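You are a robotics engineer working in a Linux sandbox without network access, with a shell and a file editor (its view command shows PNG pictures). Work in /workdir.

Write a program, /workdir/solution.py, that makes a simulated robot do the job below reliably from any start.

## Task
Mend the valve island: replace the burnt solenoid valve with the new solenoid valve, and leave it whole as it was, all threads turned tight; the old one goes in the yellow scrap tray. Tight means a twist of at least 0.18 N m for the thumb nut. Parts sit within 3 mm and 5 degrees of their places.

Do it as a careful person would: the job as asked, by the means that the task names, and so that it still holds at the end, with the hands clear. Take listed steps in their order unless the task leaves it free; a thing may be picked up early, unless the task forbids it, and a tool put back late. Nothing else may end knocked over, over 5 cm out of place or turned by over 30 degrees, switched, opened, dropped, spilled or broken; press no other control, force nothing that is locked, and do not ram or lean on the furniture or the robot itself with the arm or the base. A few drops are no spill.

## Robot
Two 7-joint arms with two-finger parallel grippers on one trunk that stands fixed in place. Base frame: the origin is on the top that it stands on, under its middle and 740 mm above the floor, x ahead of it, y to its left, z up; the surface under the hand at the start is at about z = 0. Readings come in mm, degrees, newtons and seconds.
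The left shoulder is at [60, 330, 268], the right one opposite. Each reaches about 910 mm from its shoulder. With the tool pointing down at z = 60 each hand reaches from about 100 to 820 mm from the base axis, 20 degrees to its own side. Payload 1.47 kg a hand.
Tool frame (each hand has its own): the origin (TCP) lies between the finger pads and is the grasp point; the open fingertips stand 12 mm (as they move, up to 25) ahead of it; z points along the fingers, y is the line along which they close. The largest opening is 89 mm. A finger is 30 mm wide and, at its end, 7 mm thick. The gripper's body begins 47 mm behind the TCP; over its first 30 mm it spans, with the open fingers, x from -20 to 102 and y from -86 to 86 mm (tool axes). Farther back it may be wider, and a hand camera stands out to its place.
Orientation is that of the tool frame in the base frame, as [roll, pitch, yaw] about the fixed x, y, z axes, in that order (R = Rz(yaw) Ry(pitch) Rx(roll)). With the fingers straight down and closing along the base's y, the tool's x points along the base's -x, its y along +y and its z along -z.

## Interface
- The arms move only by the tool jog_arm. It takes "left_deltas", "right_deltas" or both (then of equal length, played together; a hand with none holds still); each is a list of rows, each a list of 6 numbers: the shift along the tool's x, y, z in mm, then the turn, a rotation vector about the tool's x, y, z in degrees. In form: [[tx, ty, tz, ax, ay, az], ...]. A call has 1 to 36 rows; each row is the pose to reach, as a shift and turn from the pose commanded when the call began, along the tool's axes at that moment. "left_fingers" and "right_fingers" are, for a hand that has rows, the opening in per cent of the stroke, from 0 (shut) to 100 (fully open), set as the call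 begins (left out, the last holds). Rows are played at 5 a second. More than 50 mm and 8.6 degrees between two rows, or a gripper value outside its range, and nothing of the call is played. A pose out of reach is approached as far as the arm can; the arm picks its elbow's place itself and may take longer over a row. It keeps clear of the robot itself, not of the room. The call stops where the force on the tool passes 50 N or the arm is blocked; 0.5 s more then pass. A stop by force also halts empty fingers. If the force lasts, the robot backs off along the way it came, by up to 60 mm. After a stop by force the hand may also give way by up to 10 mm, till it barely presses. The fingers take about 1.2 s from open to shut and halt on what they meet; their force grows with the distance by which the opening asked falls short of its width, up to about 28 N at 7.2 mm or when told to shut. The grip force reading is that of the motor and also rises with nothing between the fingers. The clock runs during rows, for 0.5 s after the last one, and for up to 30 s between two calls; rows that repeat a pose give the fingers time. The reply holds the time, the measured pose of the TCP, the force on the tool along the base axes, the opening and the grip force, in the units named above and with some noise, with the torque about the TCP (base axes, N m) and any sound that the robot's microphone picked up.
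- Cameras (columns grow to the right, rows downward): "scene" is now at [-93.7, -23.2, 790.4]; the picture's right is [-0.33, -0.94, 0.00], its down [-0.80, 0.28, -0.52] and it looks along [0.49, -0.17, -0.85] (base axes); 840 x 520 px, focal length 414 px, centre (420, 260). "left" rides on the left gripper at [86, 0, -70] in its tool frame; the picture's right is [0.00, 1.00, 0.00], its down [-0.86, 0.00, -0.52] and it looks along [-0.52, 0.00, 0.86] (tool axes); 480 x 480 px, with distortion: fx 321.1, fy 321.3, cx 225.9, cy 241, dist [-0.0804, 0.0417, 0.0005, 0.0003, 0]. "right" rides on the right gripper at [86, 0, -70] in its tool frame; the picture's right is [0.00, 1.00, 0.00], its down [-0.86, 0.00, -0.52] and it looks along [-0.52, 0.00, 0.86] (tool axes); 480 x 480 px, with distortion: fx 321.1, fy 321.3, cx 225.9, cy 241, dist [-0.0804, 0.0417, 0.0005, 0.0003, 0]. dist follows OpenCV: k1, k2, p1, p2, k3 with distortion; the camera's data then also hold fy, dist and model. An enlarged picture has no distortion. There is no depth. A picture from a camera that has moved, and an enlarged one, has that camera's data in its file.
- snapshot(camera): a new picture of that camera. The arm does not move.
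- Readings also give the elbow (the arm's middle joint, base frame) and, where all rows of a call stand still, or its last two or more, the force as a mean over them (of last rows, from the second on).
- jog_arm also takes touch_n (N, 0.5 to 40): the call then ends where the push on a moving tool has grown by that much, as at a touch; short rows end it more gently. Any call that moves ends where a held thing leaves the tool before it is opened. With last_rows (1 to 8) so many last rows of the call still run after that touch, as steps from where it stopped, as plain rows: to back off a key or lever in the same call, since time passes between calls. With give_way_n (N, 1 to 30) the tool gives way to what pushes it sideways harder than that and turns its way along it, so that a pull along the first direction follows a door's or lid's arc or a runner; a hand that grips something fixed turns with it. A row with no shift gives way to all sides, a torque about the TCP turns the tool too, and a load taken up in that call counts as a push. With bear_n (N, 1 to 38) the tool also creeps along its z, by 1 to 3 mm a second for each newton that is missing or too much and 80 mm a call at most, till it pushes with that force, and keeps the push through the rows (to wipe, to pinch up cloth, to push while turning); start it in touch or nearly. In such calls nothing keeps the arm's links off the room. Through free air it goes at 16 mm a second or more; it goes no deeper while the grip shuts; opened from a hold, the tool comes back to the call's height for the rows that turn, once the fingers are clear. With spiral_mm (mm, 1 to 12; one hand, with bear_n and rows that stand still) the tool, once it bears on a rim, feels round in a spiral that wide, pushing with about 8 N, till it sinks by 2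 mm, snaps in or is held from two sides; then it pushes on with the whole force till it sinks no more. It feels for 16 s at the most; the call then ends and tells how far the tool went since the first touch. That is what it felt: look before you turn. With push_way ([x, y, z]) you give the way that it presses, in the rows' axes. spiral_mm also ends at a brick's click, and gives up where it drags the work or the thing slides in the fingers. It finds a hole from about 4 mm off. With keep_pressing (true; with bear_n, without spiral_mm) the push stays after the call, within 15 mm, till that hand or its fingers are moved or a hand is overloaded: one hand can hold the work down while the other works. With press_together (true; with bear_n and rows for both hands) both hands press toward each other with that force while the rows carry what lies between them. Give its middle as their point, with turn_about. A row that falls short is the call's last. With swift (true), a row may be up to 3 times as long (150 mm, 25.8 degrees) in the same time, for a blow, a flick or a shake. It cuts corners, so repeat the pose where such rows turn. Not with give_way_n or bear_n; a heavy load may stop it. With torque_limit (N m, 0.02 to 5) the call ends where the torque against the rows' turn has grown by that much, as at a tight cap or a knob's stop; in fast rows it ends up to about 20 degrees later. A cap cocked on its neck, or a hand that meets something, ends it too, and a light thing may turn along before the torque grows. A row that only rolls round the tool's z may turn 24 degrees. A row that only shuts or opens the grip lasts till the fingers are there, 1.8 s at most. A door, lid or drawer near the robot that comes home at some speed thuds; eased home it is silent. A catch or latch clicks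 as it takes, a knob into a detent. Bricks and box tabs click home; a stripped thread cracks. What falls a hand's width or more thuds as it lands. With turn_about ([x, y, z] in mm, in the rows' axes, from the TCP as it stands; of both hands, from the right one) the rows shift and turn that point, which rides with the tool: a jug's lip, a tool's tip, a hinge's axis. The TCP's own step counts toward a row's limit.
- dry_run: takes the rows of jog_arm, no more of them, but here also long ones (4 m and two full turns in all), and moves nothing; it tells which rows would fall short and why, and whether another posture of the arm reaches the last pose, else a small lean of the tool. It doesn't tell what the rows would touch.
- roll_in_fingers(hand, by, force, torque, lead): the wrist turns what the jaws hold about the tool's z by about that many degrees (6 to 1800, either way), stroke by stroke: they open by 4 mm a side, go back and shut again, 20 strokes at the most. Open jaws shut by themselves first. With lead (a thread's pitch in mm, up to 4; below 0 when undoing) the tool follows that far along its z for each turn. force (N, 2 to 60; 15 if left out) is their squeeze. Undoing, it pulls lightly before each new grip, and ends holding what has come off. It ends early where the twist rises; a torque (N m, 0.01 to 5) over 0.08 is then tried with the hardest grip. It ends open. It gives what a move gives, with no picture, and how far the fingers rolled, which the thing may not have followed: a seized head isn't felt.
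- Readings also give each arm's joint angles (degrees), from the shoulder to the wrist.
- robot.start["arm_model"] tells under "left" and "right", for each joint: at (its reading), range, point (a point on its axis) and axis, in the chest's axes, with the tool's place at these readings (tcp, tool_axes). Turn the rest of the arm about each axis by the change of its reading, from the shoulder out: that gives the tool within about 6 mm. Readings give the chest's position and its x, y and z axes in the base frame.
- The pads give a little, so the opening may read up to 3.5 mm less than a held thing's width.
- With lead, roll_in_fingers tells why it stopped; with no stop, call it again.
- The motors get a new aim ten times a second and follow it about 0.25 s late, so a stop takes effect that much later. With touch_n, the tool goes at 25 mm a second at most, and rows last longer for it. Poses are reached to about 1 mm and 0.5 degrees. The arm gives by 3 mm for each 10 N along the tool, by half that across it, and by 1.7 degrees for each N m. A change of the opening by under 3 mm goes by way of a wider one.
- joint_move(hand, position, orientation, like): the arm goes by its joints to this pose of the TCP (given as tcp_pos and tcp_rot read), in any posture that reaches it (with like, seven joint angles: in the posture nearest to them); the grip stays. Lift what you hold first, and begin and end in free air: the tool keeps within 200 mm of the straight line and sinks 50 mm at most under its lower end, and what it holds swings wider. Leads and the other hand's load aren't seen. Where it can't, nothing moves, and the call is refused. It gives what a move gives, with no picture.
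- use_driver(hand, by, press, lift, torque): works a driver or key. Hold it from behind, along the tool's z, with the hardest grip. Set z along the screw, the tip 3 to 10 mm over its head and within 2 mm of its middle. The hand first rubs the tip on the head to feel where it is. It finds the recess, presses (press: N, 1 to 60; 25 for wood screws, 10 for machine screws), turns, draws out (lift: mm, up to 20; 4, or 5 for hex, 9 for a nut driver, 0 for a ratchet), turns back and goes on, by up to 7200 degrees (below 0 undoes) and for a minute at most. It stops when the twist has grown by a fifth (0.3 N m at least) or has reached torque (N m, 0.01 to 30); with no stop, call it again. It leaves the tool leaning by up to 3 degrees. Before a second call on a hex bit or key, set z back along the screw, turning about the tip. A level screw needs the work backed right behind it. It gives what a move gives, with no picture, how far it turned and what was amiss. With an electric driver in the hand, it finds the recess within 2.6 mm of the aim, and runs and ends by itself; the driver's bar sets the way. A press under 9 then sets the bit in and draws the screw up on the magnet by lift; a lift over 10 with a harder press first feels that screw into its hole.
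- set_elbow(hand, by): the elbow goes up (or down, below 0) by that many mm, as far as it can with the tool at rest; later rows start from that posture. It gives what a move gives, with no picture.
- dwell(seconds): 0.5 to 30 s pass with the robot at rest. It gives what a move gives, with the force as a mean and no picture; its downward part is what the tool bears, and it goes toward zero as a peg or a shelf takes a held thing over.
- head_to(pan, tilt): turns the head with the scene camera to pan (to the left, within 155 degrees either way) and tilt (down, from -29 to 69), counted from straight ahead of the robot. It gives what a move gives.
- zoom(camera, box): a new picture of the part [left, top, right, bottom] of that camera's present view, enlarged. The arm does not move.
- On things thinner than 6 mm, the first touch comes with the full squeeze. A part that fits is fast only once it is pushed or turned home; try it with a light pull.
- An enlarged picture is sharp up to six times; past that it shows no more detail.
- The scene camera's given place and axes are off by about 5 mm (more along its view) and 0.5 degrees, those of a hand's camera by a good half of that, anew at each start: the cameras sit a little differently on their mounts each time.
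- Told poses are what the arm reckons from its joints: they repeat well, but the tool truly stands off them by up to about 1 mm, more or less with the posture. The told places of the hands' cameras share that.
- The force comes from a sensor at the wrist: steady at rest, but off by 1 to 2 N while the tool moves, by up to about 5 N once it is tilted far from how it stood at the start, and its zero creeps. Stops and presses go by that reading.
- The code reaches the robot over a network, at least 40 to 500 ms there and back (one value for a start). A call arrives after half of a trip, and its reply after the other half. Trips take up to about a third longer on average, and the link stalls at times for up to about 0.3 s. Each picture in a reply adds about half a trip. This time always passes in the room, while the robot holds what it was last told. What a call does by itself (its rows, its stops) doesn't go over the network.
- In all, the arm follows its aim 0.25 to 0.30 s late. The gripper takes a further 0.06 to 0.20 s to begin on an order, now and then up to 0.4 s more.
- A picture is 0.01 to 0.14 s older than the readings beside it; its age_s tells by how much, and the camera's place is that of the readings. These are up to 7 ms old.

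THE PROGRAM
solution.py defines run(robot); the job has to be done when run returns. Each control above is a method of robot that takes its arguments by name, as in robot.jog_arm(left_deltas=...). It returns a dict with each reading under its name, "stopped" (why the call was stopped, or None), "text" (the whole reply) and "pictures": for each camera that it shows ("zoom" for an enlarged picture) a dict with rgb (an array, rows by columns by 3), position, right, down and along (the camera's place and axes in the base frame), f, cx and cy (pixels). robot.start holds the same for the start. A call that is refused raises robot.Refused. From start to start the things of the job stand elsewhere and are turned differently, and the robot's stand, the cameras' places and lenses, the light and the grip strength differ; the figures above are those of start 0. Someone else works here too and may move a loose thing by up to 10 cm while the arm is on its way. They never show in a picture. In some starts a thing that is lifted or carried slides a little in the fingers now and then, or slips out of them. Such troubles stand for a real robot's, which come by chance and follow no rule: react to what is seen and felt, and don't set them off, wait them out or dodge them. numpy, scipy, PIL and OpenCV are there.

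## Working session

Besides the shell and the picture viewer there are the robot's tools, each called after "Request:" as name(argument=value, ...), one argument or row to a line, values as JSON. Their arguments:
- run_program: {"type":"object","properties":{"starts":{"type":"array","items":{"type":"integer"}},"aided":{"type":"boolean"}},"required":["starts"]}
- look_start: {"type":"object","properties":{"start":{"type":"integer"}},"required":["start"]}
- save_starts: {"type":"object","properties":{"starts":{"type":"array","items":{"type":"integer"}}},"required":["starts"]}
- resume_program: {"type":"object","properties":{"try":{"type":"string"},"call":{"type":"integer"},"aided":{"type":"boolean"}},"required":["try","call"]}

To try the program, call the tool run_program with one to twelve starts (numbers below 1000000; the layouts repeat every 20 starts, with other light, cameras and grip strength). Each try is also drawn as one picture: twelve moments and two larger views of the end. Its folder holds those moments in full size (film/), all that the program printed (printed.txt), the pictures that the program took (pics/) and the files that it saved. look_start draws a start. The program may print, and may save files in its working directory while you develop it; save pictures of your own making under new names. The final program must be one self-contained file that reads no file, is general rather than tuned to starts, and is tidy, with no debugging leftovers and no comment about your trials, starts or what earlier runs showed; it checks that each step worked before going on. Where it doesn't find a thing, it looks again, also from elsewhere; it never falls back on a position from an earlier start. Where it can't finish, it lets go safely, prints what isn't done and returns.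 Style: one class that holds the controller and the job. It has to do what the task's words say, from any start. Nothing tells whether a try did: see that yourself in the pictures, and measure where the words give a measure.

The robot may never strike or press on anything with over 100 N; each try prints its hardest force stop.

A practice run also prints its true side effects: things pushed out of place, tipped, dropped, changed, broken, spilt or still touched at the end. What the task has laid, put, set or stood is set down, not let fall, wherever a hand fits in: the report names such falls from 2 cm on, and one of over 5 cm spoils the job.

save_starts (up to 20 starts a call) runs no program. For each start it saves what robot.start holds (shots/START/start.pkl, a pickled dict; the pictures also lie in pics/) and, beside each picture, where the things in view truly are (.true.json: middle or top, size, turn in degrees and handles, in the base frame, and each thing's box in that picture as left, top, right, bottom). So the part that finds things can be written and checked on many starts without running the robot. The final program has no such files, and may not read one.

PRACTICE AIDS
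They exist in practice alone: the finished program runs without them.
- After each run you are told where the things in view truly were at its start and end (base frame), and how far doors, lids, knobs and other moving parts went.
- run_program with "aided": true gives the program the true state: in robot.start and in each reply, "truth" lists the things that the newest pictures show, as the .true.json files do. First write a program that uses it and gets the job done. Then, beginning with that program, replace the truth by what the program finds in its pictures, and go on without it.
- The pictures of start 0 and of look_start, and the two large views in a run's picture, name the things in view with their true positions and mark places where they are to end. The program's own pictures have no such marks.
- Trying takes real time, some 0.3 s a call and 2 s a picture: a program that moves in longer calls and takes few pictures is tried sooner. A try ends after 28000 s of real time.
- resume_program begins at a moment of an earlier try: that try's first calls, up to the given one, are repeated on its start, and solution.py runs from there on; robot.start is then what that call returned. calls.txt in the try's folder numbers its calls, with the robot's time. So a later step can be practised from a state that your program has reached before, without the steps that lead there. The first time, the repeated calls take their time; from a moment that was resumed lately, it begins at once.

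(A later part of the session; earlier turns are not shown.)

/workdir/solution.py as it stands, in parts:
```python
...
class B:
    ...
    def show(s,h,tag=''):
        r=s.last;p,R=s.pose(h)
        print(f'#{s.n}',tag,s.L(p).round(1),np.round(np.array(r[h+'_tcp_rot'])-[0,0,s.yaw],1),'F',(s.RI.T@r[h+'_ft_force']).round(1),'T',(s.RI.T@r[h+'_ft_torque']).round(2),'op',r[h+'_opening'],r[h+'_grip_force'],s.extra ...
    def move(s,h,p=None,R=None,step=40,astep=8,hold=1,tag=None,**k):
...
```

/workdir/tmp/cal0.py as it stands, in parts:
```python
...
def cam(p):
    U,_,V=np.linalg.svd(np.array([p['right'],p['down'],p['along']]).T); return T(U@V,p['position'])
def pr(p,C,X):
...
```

View /workdir/tmp/a.png

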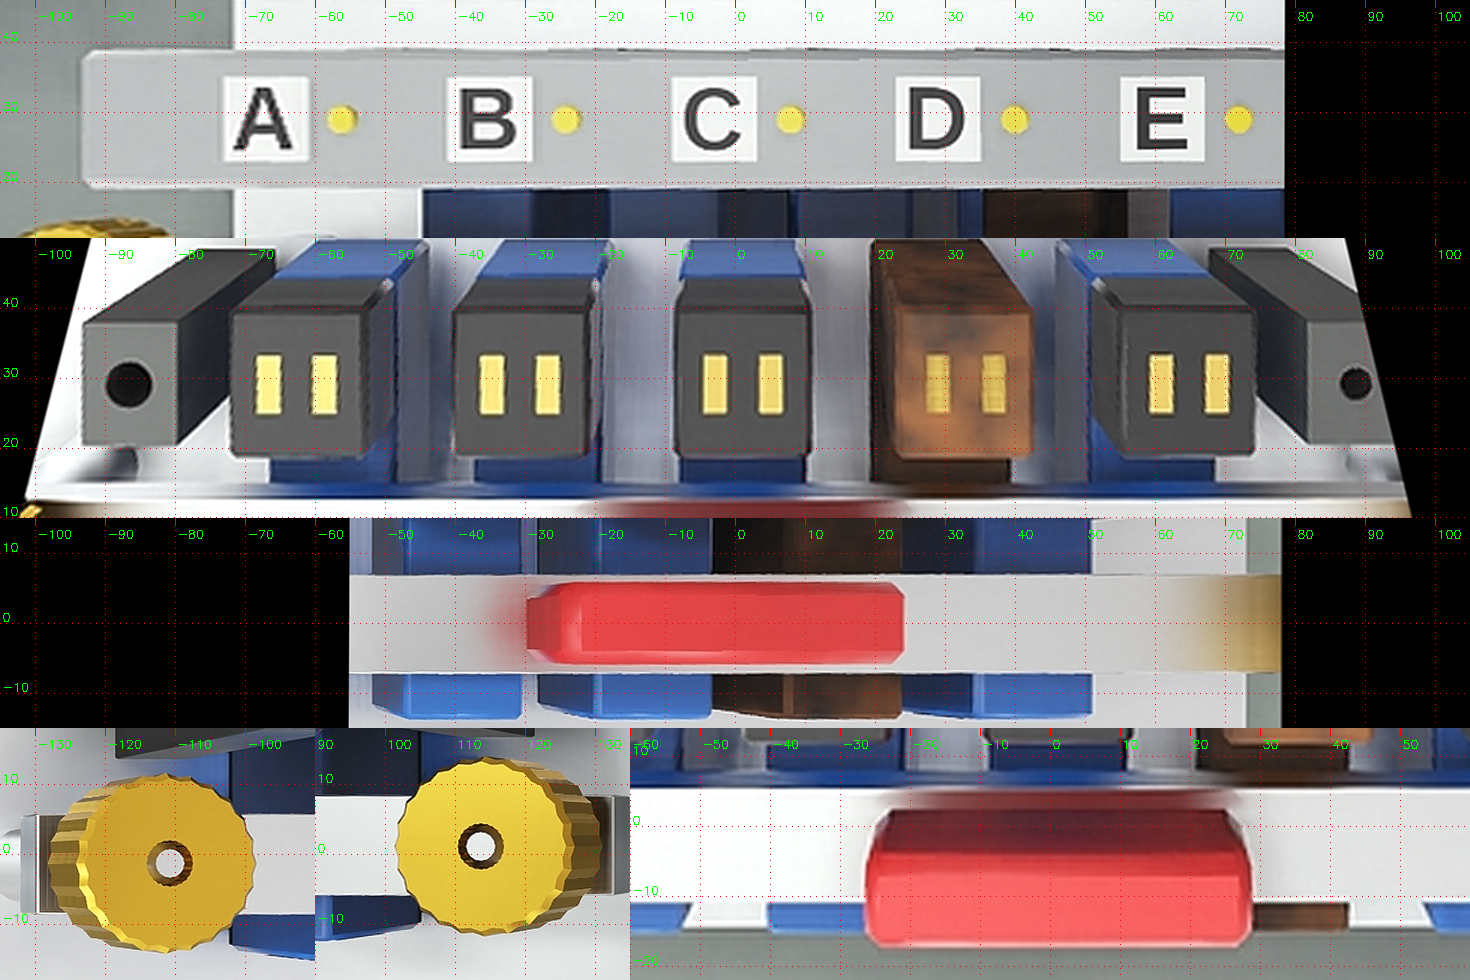

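```bash
cd /workdir; mkdir -p src
cat > src/a_head.py <<'E'
"""Mend the valve island: swap the burnt solenoid valve for the new one.

Lengths are in mm, angles in degrees, and poses are 4 x 4 matrices in the base frame.
The island's frame lies on the table under the middle of the clamp bar, with x from
valve A to valve E and y toward the contact bridge. A part's frame lies under its foot.
"""
import itertools

import cv2
import numpy as np
from scipy.optimize import least_squares
from scipy.spatial.transform import Rotation

inv = np.linalg.inv
norm = np.linalg.norm


def frame(x=0.0, y=0.0, z=0.0, rx=0.0, ry=0.0, rz=0.0):
    """The pose made of a shift and a rotation vector."""
    pose = np.eye(4)
    pose[:3, :3] = Rotation.from_rotvec([rx, ry, rz], degrees=True).as_matrix()
    pose[:3, 3] = x, y, z
    return pose


def unframe(pose):
    return np.r_[pose[:3, 3], Rotation.from_matrix(pose[:3, :3]).as_rotvec(degrees=True)]


def apply(pose, points):
    return np.asarray(points, float) @ pose[:3, :3].T + pose[:3, 3]


def raised(pose, by):
    return frame(z=by) @ pose


def wrap(angle):
    return (angle + 180.0) % 360.0 - 180.0


def bearing(vector):
    return np.degrees(np.arctan2(vector[1], vector[0]))


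def block(low, high, bevel=0.0):
    """The corners of a box with bevelled edges."""
    low, high = np.array(low, float), np.array(high, float)
    signs = np.array(list(itertools.product((-1, 1), repeat=3)))
    halves = [(high - low) / 2 - bevel * (1 - axis) for axis in np.eye(3)]
    return np.unique(np.vstack([(low + high) / 2 + signs * half for half in halves]), axis=0)


def drum(x, y, *rings):
    """The points of upright circles, each given as (radius, height)."""
    turn = np.linspace(0, 2 * np.pi, 24, endpoint=False)
    return np.vstack([np.c_[x + r * np.cos(turn), y + r * np.sin(turn), 0 * turn + z] for r, z in rings])


def moved(shape, pose):
    return [(hue, apply(pose, points), solid) for hue, points, solid in shape]


# A shape is a list of convex marks: (what sets it off from its surround, its points, is it solid).
YELLOW, RED, BLUE, LIGHT, DARK, ANY = range(6)
SLOTS = (-64, -32, 0, 32, 64)
STUDS = (-112, 112)


def valve_shape(body_hue):
    return [(body_hue, block((-10, -28, 9.5), (10, 28, 33), 1.5), True),
            (DARK if body_hue == BLUE else ANY, block((-10, 6, 33), (10, 28, 49), 1.5), True),
            (LIGHT, block((-5.6, 13, 49.2), (-2.4, 21, 49.2)), False),
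            (LIGHT, block((2.4, 13, 49.2), (5.6, 21, 49.2)), False),
            (YELLOW, drum(0, -14, (4, 1), (4, 9), (3, 0)), True),
            (YELLOW, drum(0, 14, (3, 1), (3, 9), (2, 0)), True)]


SHAPES = {
    "bridge": [(ANY, block((-96, -10, 10), (96, 10, 28), 2), True),
               (YELLOW, drum(-88, 0, (3, 1), (3, 10), (2, 0)), True),
               (YELLOW, drum(88, 0, (2, 1), (2, 10), (1.2, 0)), True)]
              + [(YELLOW, drum(x + 7, 0, (2, 28.2)), False) for x in SLOTS]
              + [(LIGHT, block((x - 10, -6, 28), (x + 2, 6, 28)), False) for x in SLOTS],
    "bar": [(RED, block((-25, -6, 6), (25, 6, 22), 2.5), True),
            (ANY, block((-124, -8, 0), (124, 8, 6)), True)]
           + [(DARK, drum(x, 0, (4, 6)), False) for x in STUDS],
    "nut": [(YELLOW, drum(0, 0, (11.8, 4), (12.7, 5), (12.7, 14), (11.8, 15)), True),
            (DARK, drum(0, 0, (3.2, 15)), False),
            (YELLOW, drum(0, 0, (7, 0), (7, 4)), True)],
    "new valve": valve_shape(BLUE),
    "old valve": valve_shape(ANY),
    "tray": [(YELLOW, np.vstack([block((-65, -75, 30), (65, 75, 30)), block((-60, -70, 0), (60, 70, 0))]), True)],
}
E
cat > src/c_vision.py <<'E'
    # ------------------------------------------------------------------ seeing

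    def make_view(self, picture, hand=None):
        """A picture with its camera's pose, its colour channels and the fingers in it."""
        rgb = cv2.GaussianBlur(picture["rgb"].astype(np.float32), (0, 0), 1.0)
        tint = rgb / (rgb.mean(2, keepdims=True) + 1)
        greyish = np.ptp(tint, axis=2) < 0.45
        if greyish.mean() > 0.1:
            rgb /= np.maximum(np.median(tint[greyish], axis=0), 0.5)
        r, g, b = rgb.transpose(2, 0, 1)
        top = rgb.max(2) + 20
        light = np.log(rgb.mean(2) + 15)
        light = (light - np.median(light)) / 0.5
        channels = np.dstack([(np.minimum(r, g) - b) / top / 0.3, (r - np.maximum(g, b)) / top / 0.4,
                              (b - np.maximum(r, (r + g) / 2)) / top / 0.3, light])
        channels[..., :3] = np.maximum(channels[..., :3], 0)
        told = np.eye(4)
        axes = np.array([picture["right"], picture["down"], picture["along"]]).T
        told[:3, :3], told[:3, 3] = Rotation.from_matrix(axes).as_matrix(), picture["position"]
        view = {"told": told, "camera": told, "f": picture["f"], "centre": np.array([picture["cx"], picture["cy"]]),
                "channels": channels.astype(np.float32), "size": np.array(rgb.shape[1::-1]), "hiding": []}
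        if hand:
            half = self.reading[hand + "_opening"] / 2
            tip = self.tip_reach(2 * half)
            fingers = [((-16, half, tip - 44), (16, half + 8, tip + 1)), ((-11, half, -60), (11, half + 15, tip - 9)),
                       ((-12, half, -60), (12, half + 50, tip - 38))]
            view["camera"] = told @ self.mount[hand]
            view["hiding"] = [(self.tool(hand) @ side, np.array(box, float))
                              for side in (np.eye(4), frame(rz=180)) for box in fingers]
        return view

    @staticmethod
    def project(view, points):
        """The pixels of points that are given in the camera's frame."""
        return view["centre"] + view["f"] * points[..., :2] / np.maximum(points[..., 2:], 1.0)

    @staticmethod
    def cast(view, pixels, height):
        """Where the rays through these pixels come down to a height."""
        flat = (np.asarray(pixels, float) - view["centre"]) / view["f"]
        rays = np.concatenate([flat, np.ones_like(flat[..., :1])], -1) @ view["camera"][:3, :3].T
        eye = view["camera"][:3, 3]
        return eye + rays * (height - eye[2]) / np.minimum(rays[..., 2:], -1e-3)

    @staticmethod
    def sample(view, pixels):
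        """The channels at these pixels."""
        flat = pixels.reshape(-1, 2).astype(np.float32)
        count = len(flat)
        flat = np.resize(flat, (count // 512 + 1, 512, 2))
        values = cv2.remap(view["channels"], flat, None, cv2.INTER_LINEAR, borderMode=cv2.BORDER_REPLICATE)
        return values.reshape(-1, 4)[:count].reshape(*pixels.shape[:-1], 4)

    @staticmethod
    def in_picture(view, pixels, margin=3):
        return np.all((pixels > margin) & (pixels < view["size"] - 1 - margin), axis=-1)

    @staticmethod
    def behind(points, eye, box):
        """Which of the points a box hides from the eye, all in the box's frame."""
        way = eye - points
        way[np.abs(way) < 1e-9] = 1e-9
        ends = (box[:, None] - points) / way
        return np.maximum(ends.min(0).max(1), 0) < np.minimum(ends.max(0).min(1), 1)

    def outline(self, view, shape, pose):
        """Visible points on the outlines of a shape's marks, with their outward normals and hues."""
        to_camera = inv(view["camera"]) @ pose
        found = []
        for index, (hue, points, _) in enumerate(shape):
            seen = apply(to_camera, points)
            if seen[:, 2].min() < 15:
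                continue
            pixels = self.project(view, seen)
            hull = cv2.convexHull(pixels.astype(np.float32), returnPoints=False)[:, 0]
            sides = pixels[np.roll(hull, -1)] - pixels[hull]
            lengths = np.maximum(norm(sides, axis=1), 1e-6)
            total = lengths.sum()
            count = int(np.clip(total / 8, 12, 64))
            along = (np.arange(count) + 0.5) * total / count
            side = np.searchsorted(np.cumsum(lengths), along)
            share = ((along - np.cumsum(lengths)[side]) / lengths[side] + 1)[:, None]
            places = points[hull[side]] * (1 - share) + points[np.roll(hull, -1)[side]] * share
            normals = sides[side][:, ::-1] * [1, -1] / lengths[side, None]
            found.append(np.c_[places, normals, np.full(count, hue), np.full(count, index)])
        found = np.vstack(found + [np.zeros((0, 7))])
        places = found[:, :3]
        keep = self.in_picture(view, self.project(view, apply(to_camera, places)))
        for index, (_, points, solid) in enumerate(shape):
            if solid:
                box = np.array([points.min(0) + 0.6, points.max(0) - 0.6])
                keep &= (found[:, 6] == index) | ~self.behind(places, inv(to_camera)[:3, 3], box)
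        for place, box in view["hiding"]:
            keep &= ~self.behind(apply(inv(place) @ pose, places), apply(inv(place), view["camera"][:3, 3]), box)
        return places[keep], found[keep, 3:5], found[keep, 5].astype(int)

    def edges(self, view, shape, pose, reach):
        """For each outline point the best edge within reach (mm) of it, and how clear that edge is."""
        places, normals, hues = self.outline(view, shape, pose)
        seen = apply(inv(view["camera"]) @ pose, places)
        pixels = self.project(view, seen)
        scale = view["f"] / seen[:, 2]
        steps = np.linspace(-1, 1, 41)
        offsets = steps * np.maximum(reach * scale, 2.0)[:, None]
        gap = np.maximum(2.0, 0.15 * reach * scale)[:, None]
        inner, outer = (self.sample(view, pixels[:, None] + normals[:, None] * (offsets + sign * gap)[..., None])
                        for sign in (-1, 1))
        drop = inner - outer
        drop = np.dstack([drop, -drop[..., LIGHT], norm(drop * [0.7, 0.7, 0.7, 1.5], axis=2)])
        drop = drop[np.arange(len(hues)), :, hues]
        strength = np.tanh(np.maximum(drop, 0) / 0.8) * np.exp(-0.7 * steps ** 2)
        peak = strength.argmax(1)
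        near = np.abs(offsets - np.take_along_axis(offsets, peak[:, None], 1)) <= 1.5 * gap
        weights = near * np.maximum(drop - 0.6 * np.take_along_axis(drop, peak[:, None], 1), 0) + 1e-9
        offset = (weights * offsets).sum(1) / weights.sum(1)
        return {"places": places, "normals": normals, "hues": hues, "scale": scale, "miss": offset / scale,
                "pixels": pixels + normals * offset[:, None],
                "clear": np.clip(np.take_along_axis(drop, peak[:, None], 1)[:, 0] / 0.3, 0, 1)}

    def fit(self, views, shape, model, spread, reaches=(4, 2.5, 1.5, 0.8)):
        """Fit model(x, view) -> (pose of the shape, pose of the camera) to the edges in the views.

        spread is how far each of x is expected to lie from zero. Returns x and the share
        of the outline that the pictures bear out.
        """
        spread = np.array(spread, float)
        x = np.zeros(len(spread))

        def measure(reach):
            poses = [model(x, view) for view in views]
            return [self.edges({**view, "camera": camera}, shape, pose, reach)
                    for view, (pose, camera) in zip(views, poses)]

        def misfit(x, found, soft):
            rows = []
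            for view, edge in zip(views, found):
                pose, camera = model(x, view)
                gap = self.project(view, apply(inv(camera) @ pose, edge["places"])) - edge["pixels"]
                gap = (gap * edge["normals"]).sum(1) / edge["scale"] / soft
                rows.append(edge["clear"] * np.sign(gap) * np.sqrt(np.log1p(gap ** 2)))
            return np.concatenate(rows + [x / spread])

        for reach in reaches:
            x = least_squares(misfit, x, args=(measure(reach), reach / 4), x_scale=spread, max_nfev=12).x
        found = measure(1.5 * reaches[-1])
        borne = np.concatenate([edge["clear"] * (np.abs(edge["miss"]) < 0.8 * reaches[-1]) for edge in found])
        return x, borne.sum() / (len(borne) + 10)

    def fit_flat(self, view, shape, guess, reaches=(4, 2.5, 1.5, 0.8)):
        """Refine the pose of a shape that may only have been pushed and turned on its support."""
        def model(x, view):
            return frame(*guess[:3, 3]) @ frame(x[0], x[1], rz=x[2]) @ frame(*-guess[:3, 3]) @ guess, view["camera"]
        x, score = self.fit([view], shape, model, (10, 10, 10), reaches)
        return model(x, view)[0], score

    def fit_free(self, view, shape, guess, axes, spread, reaches=(4, 2.5, 1.5, 0.8)):
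        """Refine a pose by shifts along and turns about the given axes."""
        def model(x, view):
            return axes @ frame(*x) @ inv(axes) @ guess, view["camera"]
        x, score = self.fit([view], shape, model, spread, reaches)
        return model(x, view)[0], score

    def blobs(self, view, hue, height):
        """The patches of a hue, as (place at that height, area in square mm)."""
        mask = (view["channels"][..., hue] > 0.55).astype(np.uint8)
        _, _, stats, middles = cv2.connectedComponentsWithStats(mask)
        places = self.cast(view, middles[1:], height)
        areas = stats[1:, 4] * (apply(inv(view["camera"]), places)[:, 2] / view["f"]) ** 2
        return [(place, area) for place, area, count in zip(places, areas, stats[1:, 4]) if count >= 6]

    def guesses(self, view, shape, rest, around, radius, count):
        """The likeliest poses of a resting shape: one of its coloured marks is laid on a patch of that hue."""
        shape = moved(shape, rest)
        inner = [(hue, points.mean(0) + 0.6 * (points - points.mean(0))[::max(1, len(points) // 12)])
                 for hue, points, _ in shape if hue != ANY]
        turns = np.arange(0, 360, 1.5)
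        spins = Rotation.from_euler("z", turns[:, None], degrees=True).as_matrix()
        to_camera = inv(view["camera"])
        ranked = []
        for hue, points, _ in shape:
            if hue > BLUE:
                continue
            middle, sizes = points.mean(0), np.sort(np.ptp(points, axis=0))
            for place, area in self.blobs(view, hue, middle[2]):
                if not 0.15 < area / (sizes[1] * sizes[2]) < 4 or norm((place - around)[:2]) > radius + norm(middle[:2]):
                    continue
                origins = place - spins @ middle
                score = np.zeros(len(turns))
                for kind, spots in inner:
                    pixels = self.project(view, apply(to_camera, origins[:, None] + spots @ spins.transpose(0, 2, 1)))
                    value = self.sample(view, pixels)[..., min(kind, LIGHT)] * (-1 if kind == DARK else 1)
                    value = np.where(self.in_picture(view, pixels), np.clip(value, 0, 1), 0.2)
                    score += value.mean(1) * (1.0 if kind <= BLUE else 0.5)
                score[norm((origins - around)[:, :2], axis=1) > radius] = -1
                for _ in range(3):
                    best = score.argmax()
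                    if score[best] > 0:
                        ranked.append((score[best], frame(*origins[best], rz=turns[best]) @ rest))
                    score[np.abs(wrap(turns - turns[best])) < 20] = -1
        kept = []
        for _, pose in sorted(ranked, key=lambda entry: -entry[0]):
            if len(kept) < count and all(norm(unframe(inv(other) @ pose)) > 6 for other in kept):
                kept.append(pose)
        return kept

    @staticmethod
    def tip_reach(opening):
        """How far the fingertips stand ahead of the TCP."""
        return np.interp(opening, (0, 20, 40, 62, 89), (24.6, 25.2, 24.0, 20.4, 12.4))
E
cat > tmp/vt.py <<'E'
import sys,pickle,time
exec(open('/workdir/src/a_head.py').read()+"\nclass V:\n"+open('/workdir/src/c_vision.py').read())
np.set_printoptions(precision=2,suppress=True)
v=V(); v.mount={'h':np.eye(4)}
def load(path,op=89):
    p=pickle.load(open(path,'rb'))
    if 'tool' not in p: w=v.make_view(p); w['rgb']=p['rgb']; return w,p
    T=np.eye(4);T[:3,3],T[:3,:3]=p['tool']
    v.tool=lambda h:T; v.reading={'h_opening':p.get('opening',op)}
    w=v.make_view(p,'h'); w['rgb']=p['rgb']; w['tool']=T; return w,p
def draw(w,shape,pose,txt='',im=None):
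    im=w['rgb'][:,:,::-1].copy() if im is None else im
    if pose is not None:
        e=v.edges(w,shape,pose,1.2); px=v.project(w,apply(inv(w['camera'])@pose,e['places']))
        for q,c,m in zip(px,e['clear'],e['miss']): cv2.circle(im,(int(q[0]*16),int(q[1]*16)),20,(0,255,0) if c>.5 and abs(m)<.64 else (255,0,255),-1,cv2.LINE_AA,4)
    cv2.putText(im,txt,(5,20),0,.6,(0,0,255),2); return im
def sheet(ims,cols,sc=1,out='/workdir/tmp/a.png'):
    h=max(i.shape[0] for i in ims); w=max(i.shape[1] for i in ims)
    ims=[cv2.copyMakeBorder(i,0,h-i.shape[0],0,w-i.shape[1],0) for i in ims]
    while len(ims)%cols: ims.append(ims[0]*0)
    m=np.vstack([np.hstack(ims[i:i+cols]) for i in range(0,len(ims),cols)])
    cv2.imwrite(out,cv2.resize(m,None,fx=sc,fy=sc,interpolation=cv2.INTER_AREA))
E
cat > tmp/t1.py <<'E'
exec(open('/workdir/tmp/vt.py').read())
ims=[]
for s in (3,4,7,12,9,21):
    d=f'runs/014_start{s}/'; v.mount['h']=np.eye(4)
    W=[load(d+f'cal{i}.pkl')[0] for i in range(5)]; w0,p=load(d+'nut0.pkl')
    bar=[t for t in p['truth'] if t['name']=='clamp bar'][0]; I0=frame(*bar['centre'][:2],rz=bar['yaw'])
    shape=moved(SHAPES['bridge'],frame(0,29,64))+moved(SHAPES['bar'][:1],frame(0,0,58))+sum([moved(SHAPES['nut'][:2],frame(x,0,64)) for x in STUDS],[])
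    t=time.time()
    g=v.guesses(W[0],SHAPES['bridge'],frame(z=64),apply(I0,[0,29,64]),30,3); r=[v.fit_flat(W[0],SHAPES['bridge'],q) for q in g]
    print(s,'first',[(unframe(inv(I0)@q)[[0,1,5]].round(1).tolist(),round(sc,2)) for q,sc in r],round(time.time()-t,2))
    W+=[w0,load(d+'nut1.pkl')[0]]
    m=lambda x,w:(I0@frame(x[6],x[7],rz=x[8]),w['told']@frame(*x[:6]))
    t=time.time();x,sc=v.fit(W,shape,m,(3,3,3,.3,.3,.3,10,10,3),(8,6,4,2.5,1.5,.8,.8)); print('  cal',x,round(sc,2),round(time.time()-t,2))
    v.mount['h']=frame(*x[:6]); I=m(x,W[0])[0]
    out=[]
    for n,k,g,op in (('nut0','nut',frame(112,0,64),89),('nut1','nut',frame(-112,0,64),89),('handle','bar',frame(0,0,58),89),('valves0','new valve',frame(0,12,25),89),('valves0','old valve',frame(32,12,25),89),('brg','bridge',frame(0,29,64),20)):
        w,_=load(d+n+'.pkl',op); q,sc=v.fit_flat(w,SHAPES[k],I@g@frame(1.5,-1.5)); out.append(f'{k[:5]} {unframe(inv(I@g)@q)[[0,1,5]]} {sc:.2f}')
        if s in(3,9) and n!='nut1' and k!='old valve': ims.append(draw(w,SHAPES[k],q))
    print('  ',*out)
    G=inv(w['tool'])@q
    for n in('brg','brh','brh2'):
        w,_=load(d+n+'.pkl',20); q,sc=v.fit_free(w,SHAPES['bridge'],w['tool']@G,w['tool']@frame(z=20),(5,.5,5,.5,5,.5)); print('   hand',unframe(inv(w['tool']@G)@q),round(sc,2),end='')
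    print()
sheet(ims,4,.8)
E
python3 tmp/t1.py
```

```text
3 first [([-1.2, 26.1, 0.0], np.float64(0.93)), ([12.9, 26.1, -180.0], np.float64(0.63)), ([-19.2, 26.0, -180.0], np.float64(0.63))] 0.6
  cal [ 2.29  1.01  0.88  0.12  0.33  0.09 -0.52  0.42  0.08] 0.9 0.84
   nut [-0.26  0.07 -0.07] 0.87 nut [ 0.17 -0.01 12.23] 0.89 bar [-0.14  0.4   0.04] 0.84 new v [-0.4   0.36 -2.67] 0.48 old v [-0.02  0.3  -0.15] 0.76 bridg [-0.23  0.03 -0.04] 0.92
   hand [ 0.13 -0.05  0.17 -0.08 -0.04 -0.  ] 0.92   hand [ 0.45  0.13  0.07  0.21 -0.1  -0.18] 0.92   hand [ 0.39  0.09  0.43  0.2   0.03 -0.22] 0.87
4 first [([1.5, 33.3, 0.1], np.float64(0.61)), ([15.4, 33.2, -179.8], np.float64(0.41)), ([-16.8, 33.2, -179.8], np.float64(0.46))] 0.55
  cal [-3.44 -0.03  5.22  0.12 -0.09 -0.16  0.97  0.29 -0.02] 0.87 0.92
   nut [ 0.4  -0.11  0.82] 0.89 nut [-1.03 -0.22 -6.05] 0.88 bar [-1.07 -0.45 -0.02] 0.85 new v [ 0.88  0.16 -2.35] 0.45 old v [ 0.75 -0.47 -1.4 ] 0.69 bridg [ 0.2  -0.24 -0.01] 0.93
   hand [ 0.05 -0.05  0.07 -0.11 -0.02  0.  ] 0.93   hand [ 0.09  0.05 -0.01 -0.1  -0.02  0.04] 0.93   hand [ 0.44 -0.01  0.21  0.05 -0.13 -0.05] 0.91
7 first [([-1.8, 29.2, 0.1], np.float64(0.88)), ([12.3, 29.2, -179.8], np.float64(0.59)), ([-19.7, 29.1, -179.8], np.float64(0.59))] 0.49
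  cal [ 0.07  1.54  2.09  0.06  0.13  0.14 -0.15  0.66  0.01] 0.9 1.31
   nut [-0.05  0.1   0.15] 0.89 nut [-0.07  0.04  0.73] 0.88 bar [0.03 0.12 0.01] 0.84 new v [-0.18  0.16 -1.31] 0.49 old v [-0.27  0.1  -0.63] 0.77 bridg [-0.02 -0.18 -0.04] 0.94
   hand [ 0.14  0.09  0.17  0.19 -0.07 -0.  ] 0.94   hand [-0.22 -0.08  0.14  0.25 -0.16  0.08] 0.93   hand [-0.05  0.51  0.16  0.53 -0.16  0.09] 0.91
12 first [([0.6, 25.8, -0.2], np.float64(0.87)), ([14.5, 25.7, 179.8], np.float64(0.57)), ([-17.4, 25.8, 179.8], np.float64(0.57))] 0.9
  cal [ 2.4   0.29 -1.55 -0.05  0.11 -0.12  0.8  -0.72 -0.05] 0.91 1.0
   nut [ 0.14 -0.08  0.24] 0.87 nut [-0.08 -0.12  1.82] 0.88 bar [-0.2  -0.2   0.01] 0.83 new v [ 0.34 -0.05 -0.74] 0.50 old v [ 0.24 -0.07 -0.06] 0.72 bridg [-0.09  0.08 -0.  ] 0.92
   hand [ 0.16 -0.22  0.19 -0.45 -0.08 -0.  ] 0.92   hand [ 0.41 -0.54  0.36 -0.2  -0.16 -0.03] 0.93   hand [ 0.04  0.06  0.5  -0.13 -0.1  -0.05] 0.91
9 first [([-1.8, 30.8, 0.2], np.float64(0.73)), ([12.2, 30.8, -179.7], np.float64(0.53)), ([-19.9, 30.7, -179.7], np.float64(0.57))] 0.53
  cal [-1.14  2.67  4.86  0.24 -0.08  0.19  0.41  0.35 -0.04] 0.91 0.77
   nut [ 0.04 -0.06 -1.56] 0.89 nut [ 0.04 -0.05 -2.18] 0.89 bar [-0.    0.05  0.  ] 0.84 new v [ 0.23  0.06 -1.06] 0.55 old v [ 0.16 -0.1  -0.83] 0.74 bridg [-0.41 -0.32  0.02] 0.92
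   hand [ 0.15  0.01  0.24 -0.   -0.02 -0.01] 0.92   hand [-0.03  0.2  -0.    0.07  0.01 -0.04] 0.94   hand [ 0.24  0.22  0.11 -0.01 -0.02 -0.07] 0.92
21 first [([-0.7, 31.3, 0.1], np.float64(0.93)), ([13.2, 31.3, -179.9], np.float64(0.62)), ([-18.7, 31.2, -179.9], np.float64(0.62))] 0.88
  cal [-1.11  0.02  0.37 -0.07 -0.44 -0.16 -0.36 -0.62  0.02] 0.92 1.04
   nut [ 0.18 -0.06 -0.13] 0.88 nut [ 0.06 -0.07  0.42] 0.89 bar [-0.15  0.02  0.05] 0.85 new v [-0.03  0.02 -1.41] 0.52 old v [ 0.08 -0.09 -0.22] 0.75 bridg [-0.01 -0.07 -0.03] 0.93
   hand [ 0.02 -0.09  0.02 -0.19 -0.01  0.  ] 0.93   hand [-0.35 -0.09  0.41 -0.07  0.    0.02] 0.94   hand [ 0.19  0.09 -0.14 -0.01 -0.03  0.04] 0.91
```

View /workdir/tmp/a.png

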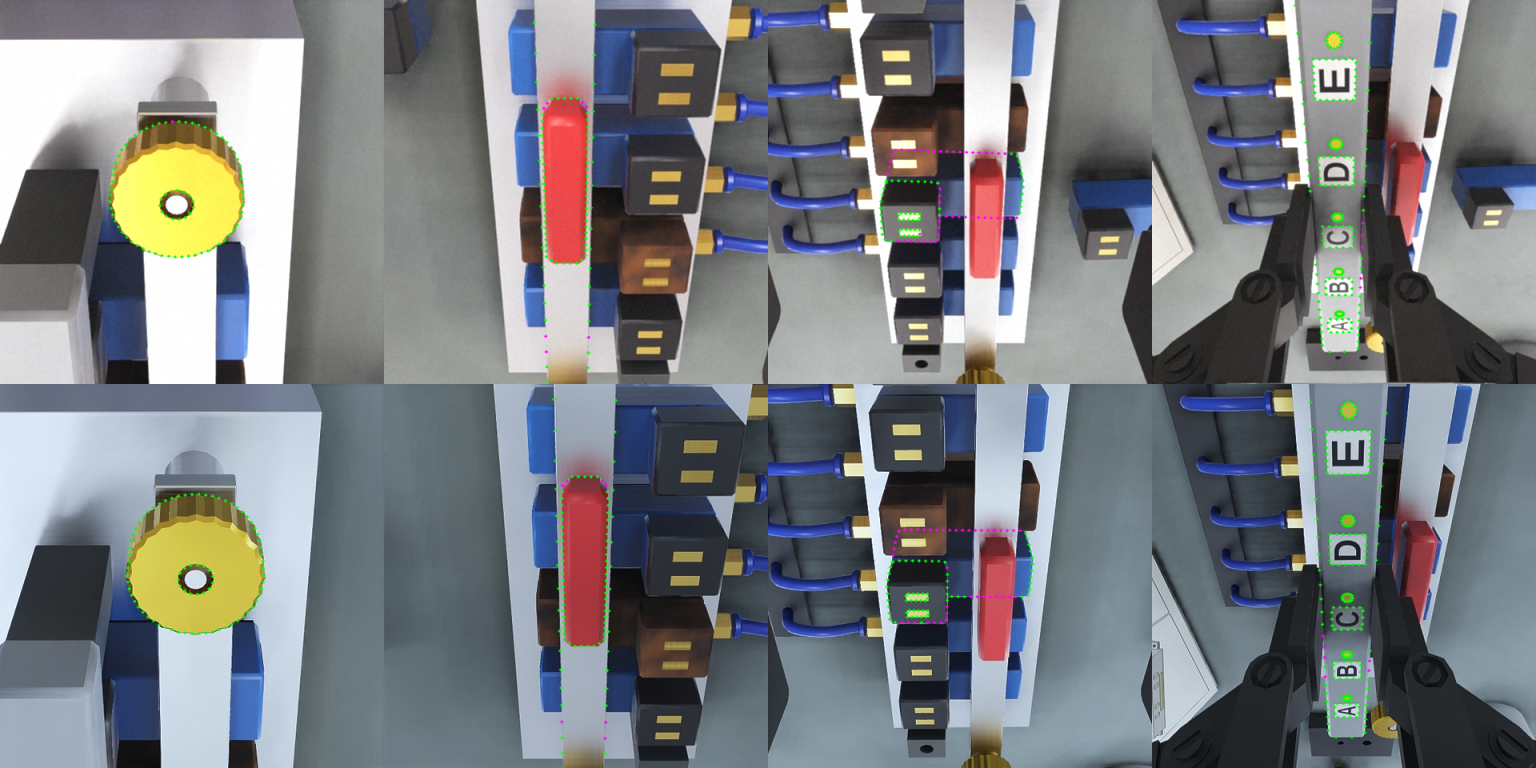

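```bash
cd /workdir && ls -la . src tmp runs | head -120
```

```text
.:
total 48
drwxr-xr-x  8 agent agent 4096 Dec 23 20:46 .
drwxr-xr-x 22 root  root  4096 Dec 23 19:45 ..
drwxr-xr-x  2 agent agent 4096 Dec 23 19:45 pics
drwxr-xr-x 20 agent agent 4096 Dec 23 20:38 runs
drwxr-xr-x 21 agent agent 4096 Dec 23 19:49 shots
-rw-r--r--  1 agent agent 6531 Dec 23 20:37 solution.py
drwxr-xr-x  2 agent agent 4096 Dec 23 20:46 src
drwxr-xr-x  3 agent agent 4096 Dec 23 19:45 start0
drwxr-xr-x  2 agent agent 4096 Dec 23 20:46 tmp

runs:
total 80
drwxr-xr-x 20 agent agent 4096 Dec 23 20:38 .
drwxr-xr-x  8 agent agent 4096 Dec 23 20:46 ..
drwxr-xr-x  4 agent agent 4096 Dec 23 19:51 002_start0
drwxr-xr-x  4 agent agent 4096 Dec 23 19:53 003_start0
drwxr-xr-x  4 agent agent 4096 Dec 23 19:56 004_start0
drwxr-xr-x  4 agent agent 4096 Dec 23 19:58 005_start0
drwxr-xr-x  4 agent agent 4096 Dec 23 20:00 006_start0
drwxr-xr-x  4 agent agent 4096 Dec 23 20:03 007_start0
drwxr-xr-x  4 agent agent 4096 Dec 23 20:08 008_start0
drwxr-xr-x  4 agent agent 4096 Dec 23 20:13 009_start0
drwxr-xr-x  4 agent agent 4096 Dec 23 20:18 010_start0
drwxr-xr-x  4 agent agent 4096 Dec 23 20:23 011_start0
drwxr-xr-x  4 agent agent 4096 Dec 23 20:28 012_start0
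drwxr-xr-x  4 agent agent 4096 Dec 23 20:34 013_start0
drwxr-xr-x  4 agent agent 4096 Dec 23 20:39 014_start12
drwxr-xr-x  4 agent agent 4096 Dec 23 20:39 014_start21
drwxr-xr-x  4 agent agent 4096 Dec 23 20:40 014_start3
drwxr-xr-x  4 agent agent 4096 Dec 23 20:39 014_start4
drwxr-xr-x  4 agent agent 4096 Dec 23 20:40 014_start7
drwxr-xr-x  4 agent agent 4096 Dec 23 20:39 014_start9

src:
total 24
drwxr-xr-x 2 agent agent  4096 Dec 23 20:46 .
drwxr-xr-x 8 agent agent  4096 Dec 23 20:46 ..
-rw-r--r-- 1 agent agent  3546 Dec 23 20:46 a_head.py
-rw-r--r-- 1 agent agent 11771 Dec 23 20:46 c_vision.py

tmp:
total 5348
drwxr-xr-x 2 agent agent    4096 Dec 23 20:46 .
drwxr-xr-x 8 agent agent    4096 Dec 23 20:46 ..
-rw-r--r-- 1 agent agent 1602538 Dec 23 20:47 a.png
-rw-r--r-- 1 agent agent 1745574 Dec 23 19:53 b.png
-rw-r--r-- 1 agent agent    2055 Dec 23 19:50 base.py
-rw-r--r-- 1 agent agent    4943 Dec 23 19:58 base2.py
-rw-r--r-- 1 agent agent    2066 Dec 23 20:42 cal.pkl
-rw-r--r-- 1 agent agent    2874 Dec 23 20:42 cal0.py
-rw-r--r-- 1 agent agent     704 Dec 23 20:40 f1.py
-rw-r--r-- 1 agent agent     872 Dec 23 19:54 kin.py
-rw-r--r-- 1 agent agent     626 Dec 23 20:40 lg.py
-rw-r--r-- 1 agent agent  660353 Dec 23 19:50 m0.jpg
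-rw-r--r-- 1 agent agent  585074 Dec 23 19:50 m1.jpg
-rw-r--r-- 1 agent agent  666866 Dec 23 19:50 m2.jpg
-rw-r--r-- 1 agent agent  141481 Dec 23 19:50 m3.jpg
-rw-r--r-- 1 agent agent     502 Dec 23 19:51 mont.py
-rw-r--r-- 1 agent agent    1797 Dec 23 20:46 t1.py
-rw-r--r-- 1 agent agent    1106 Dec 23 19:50 tab.py
-rw-r--r-- 1 agent agent     673 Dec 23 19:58 tbl.py
-rw-r--r-- 1 agent agent    1342 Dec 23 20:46 vt.py
```

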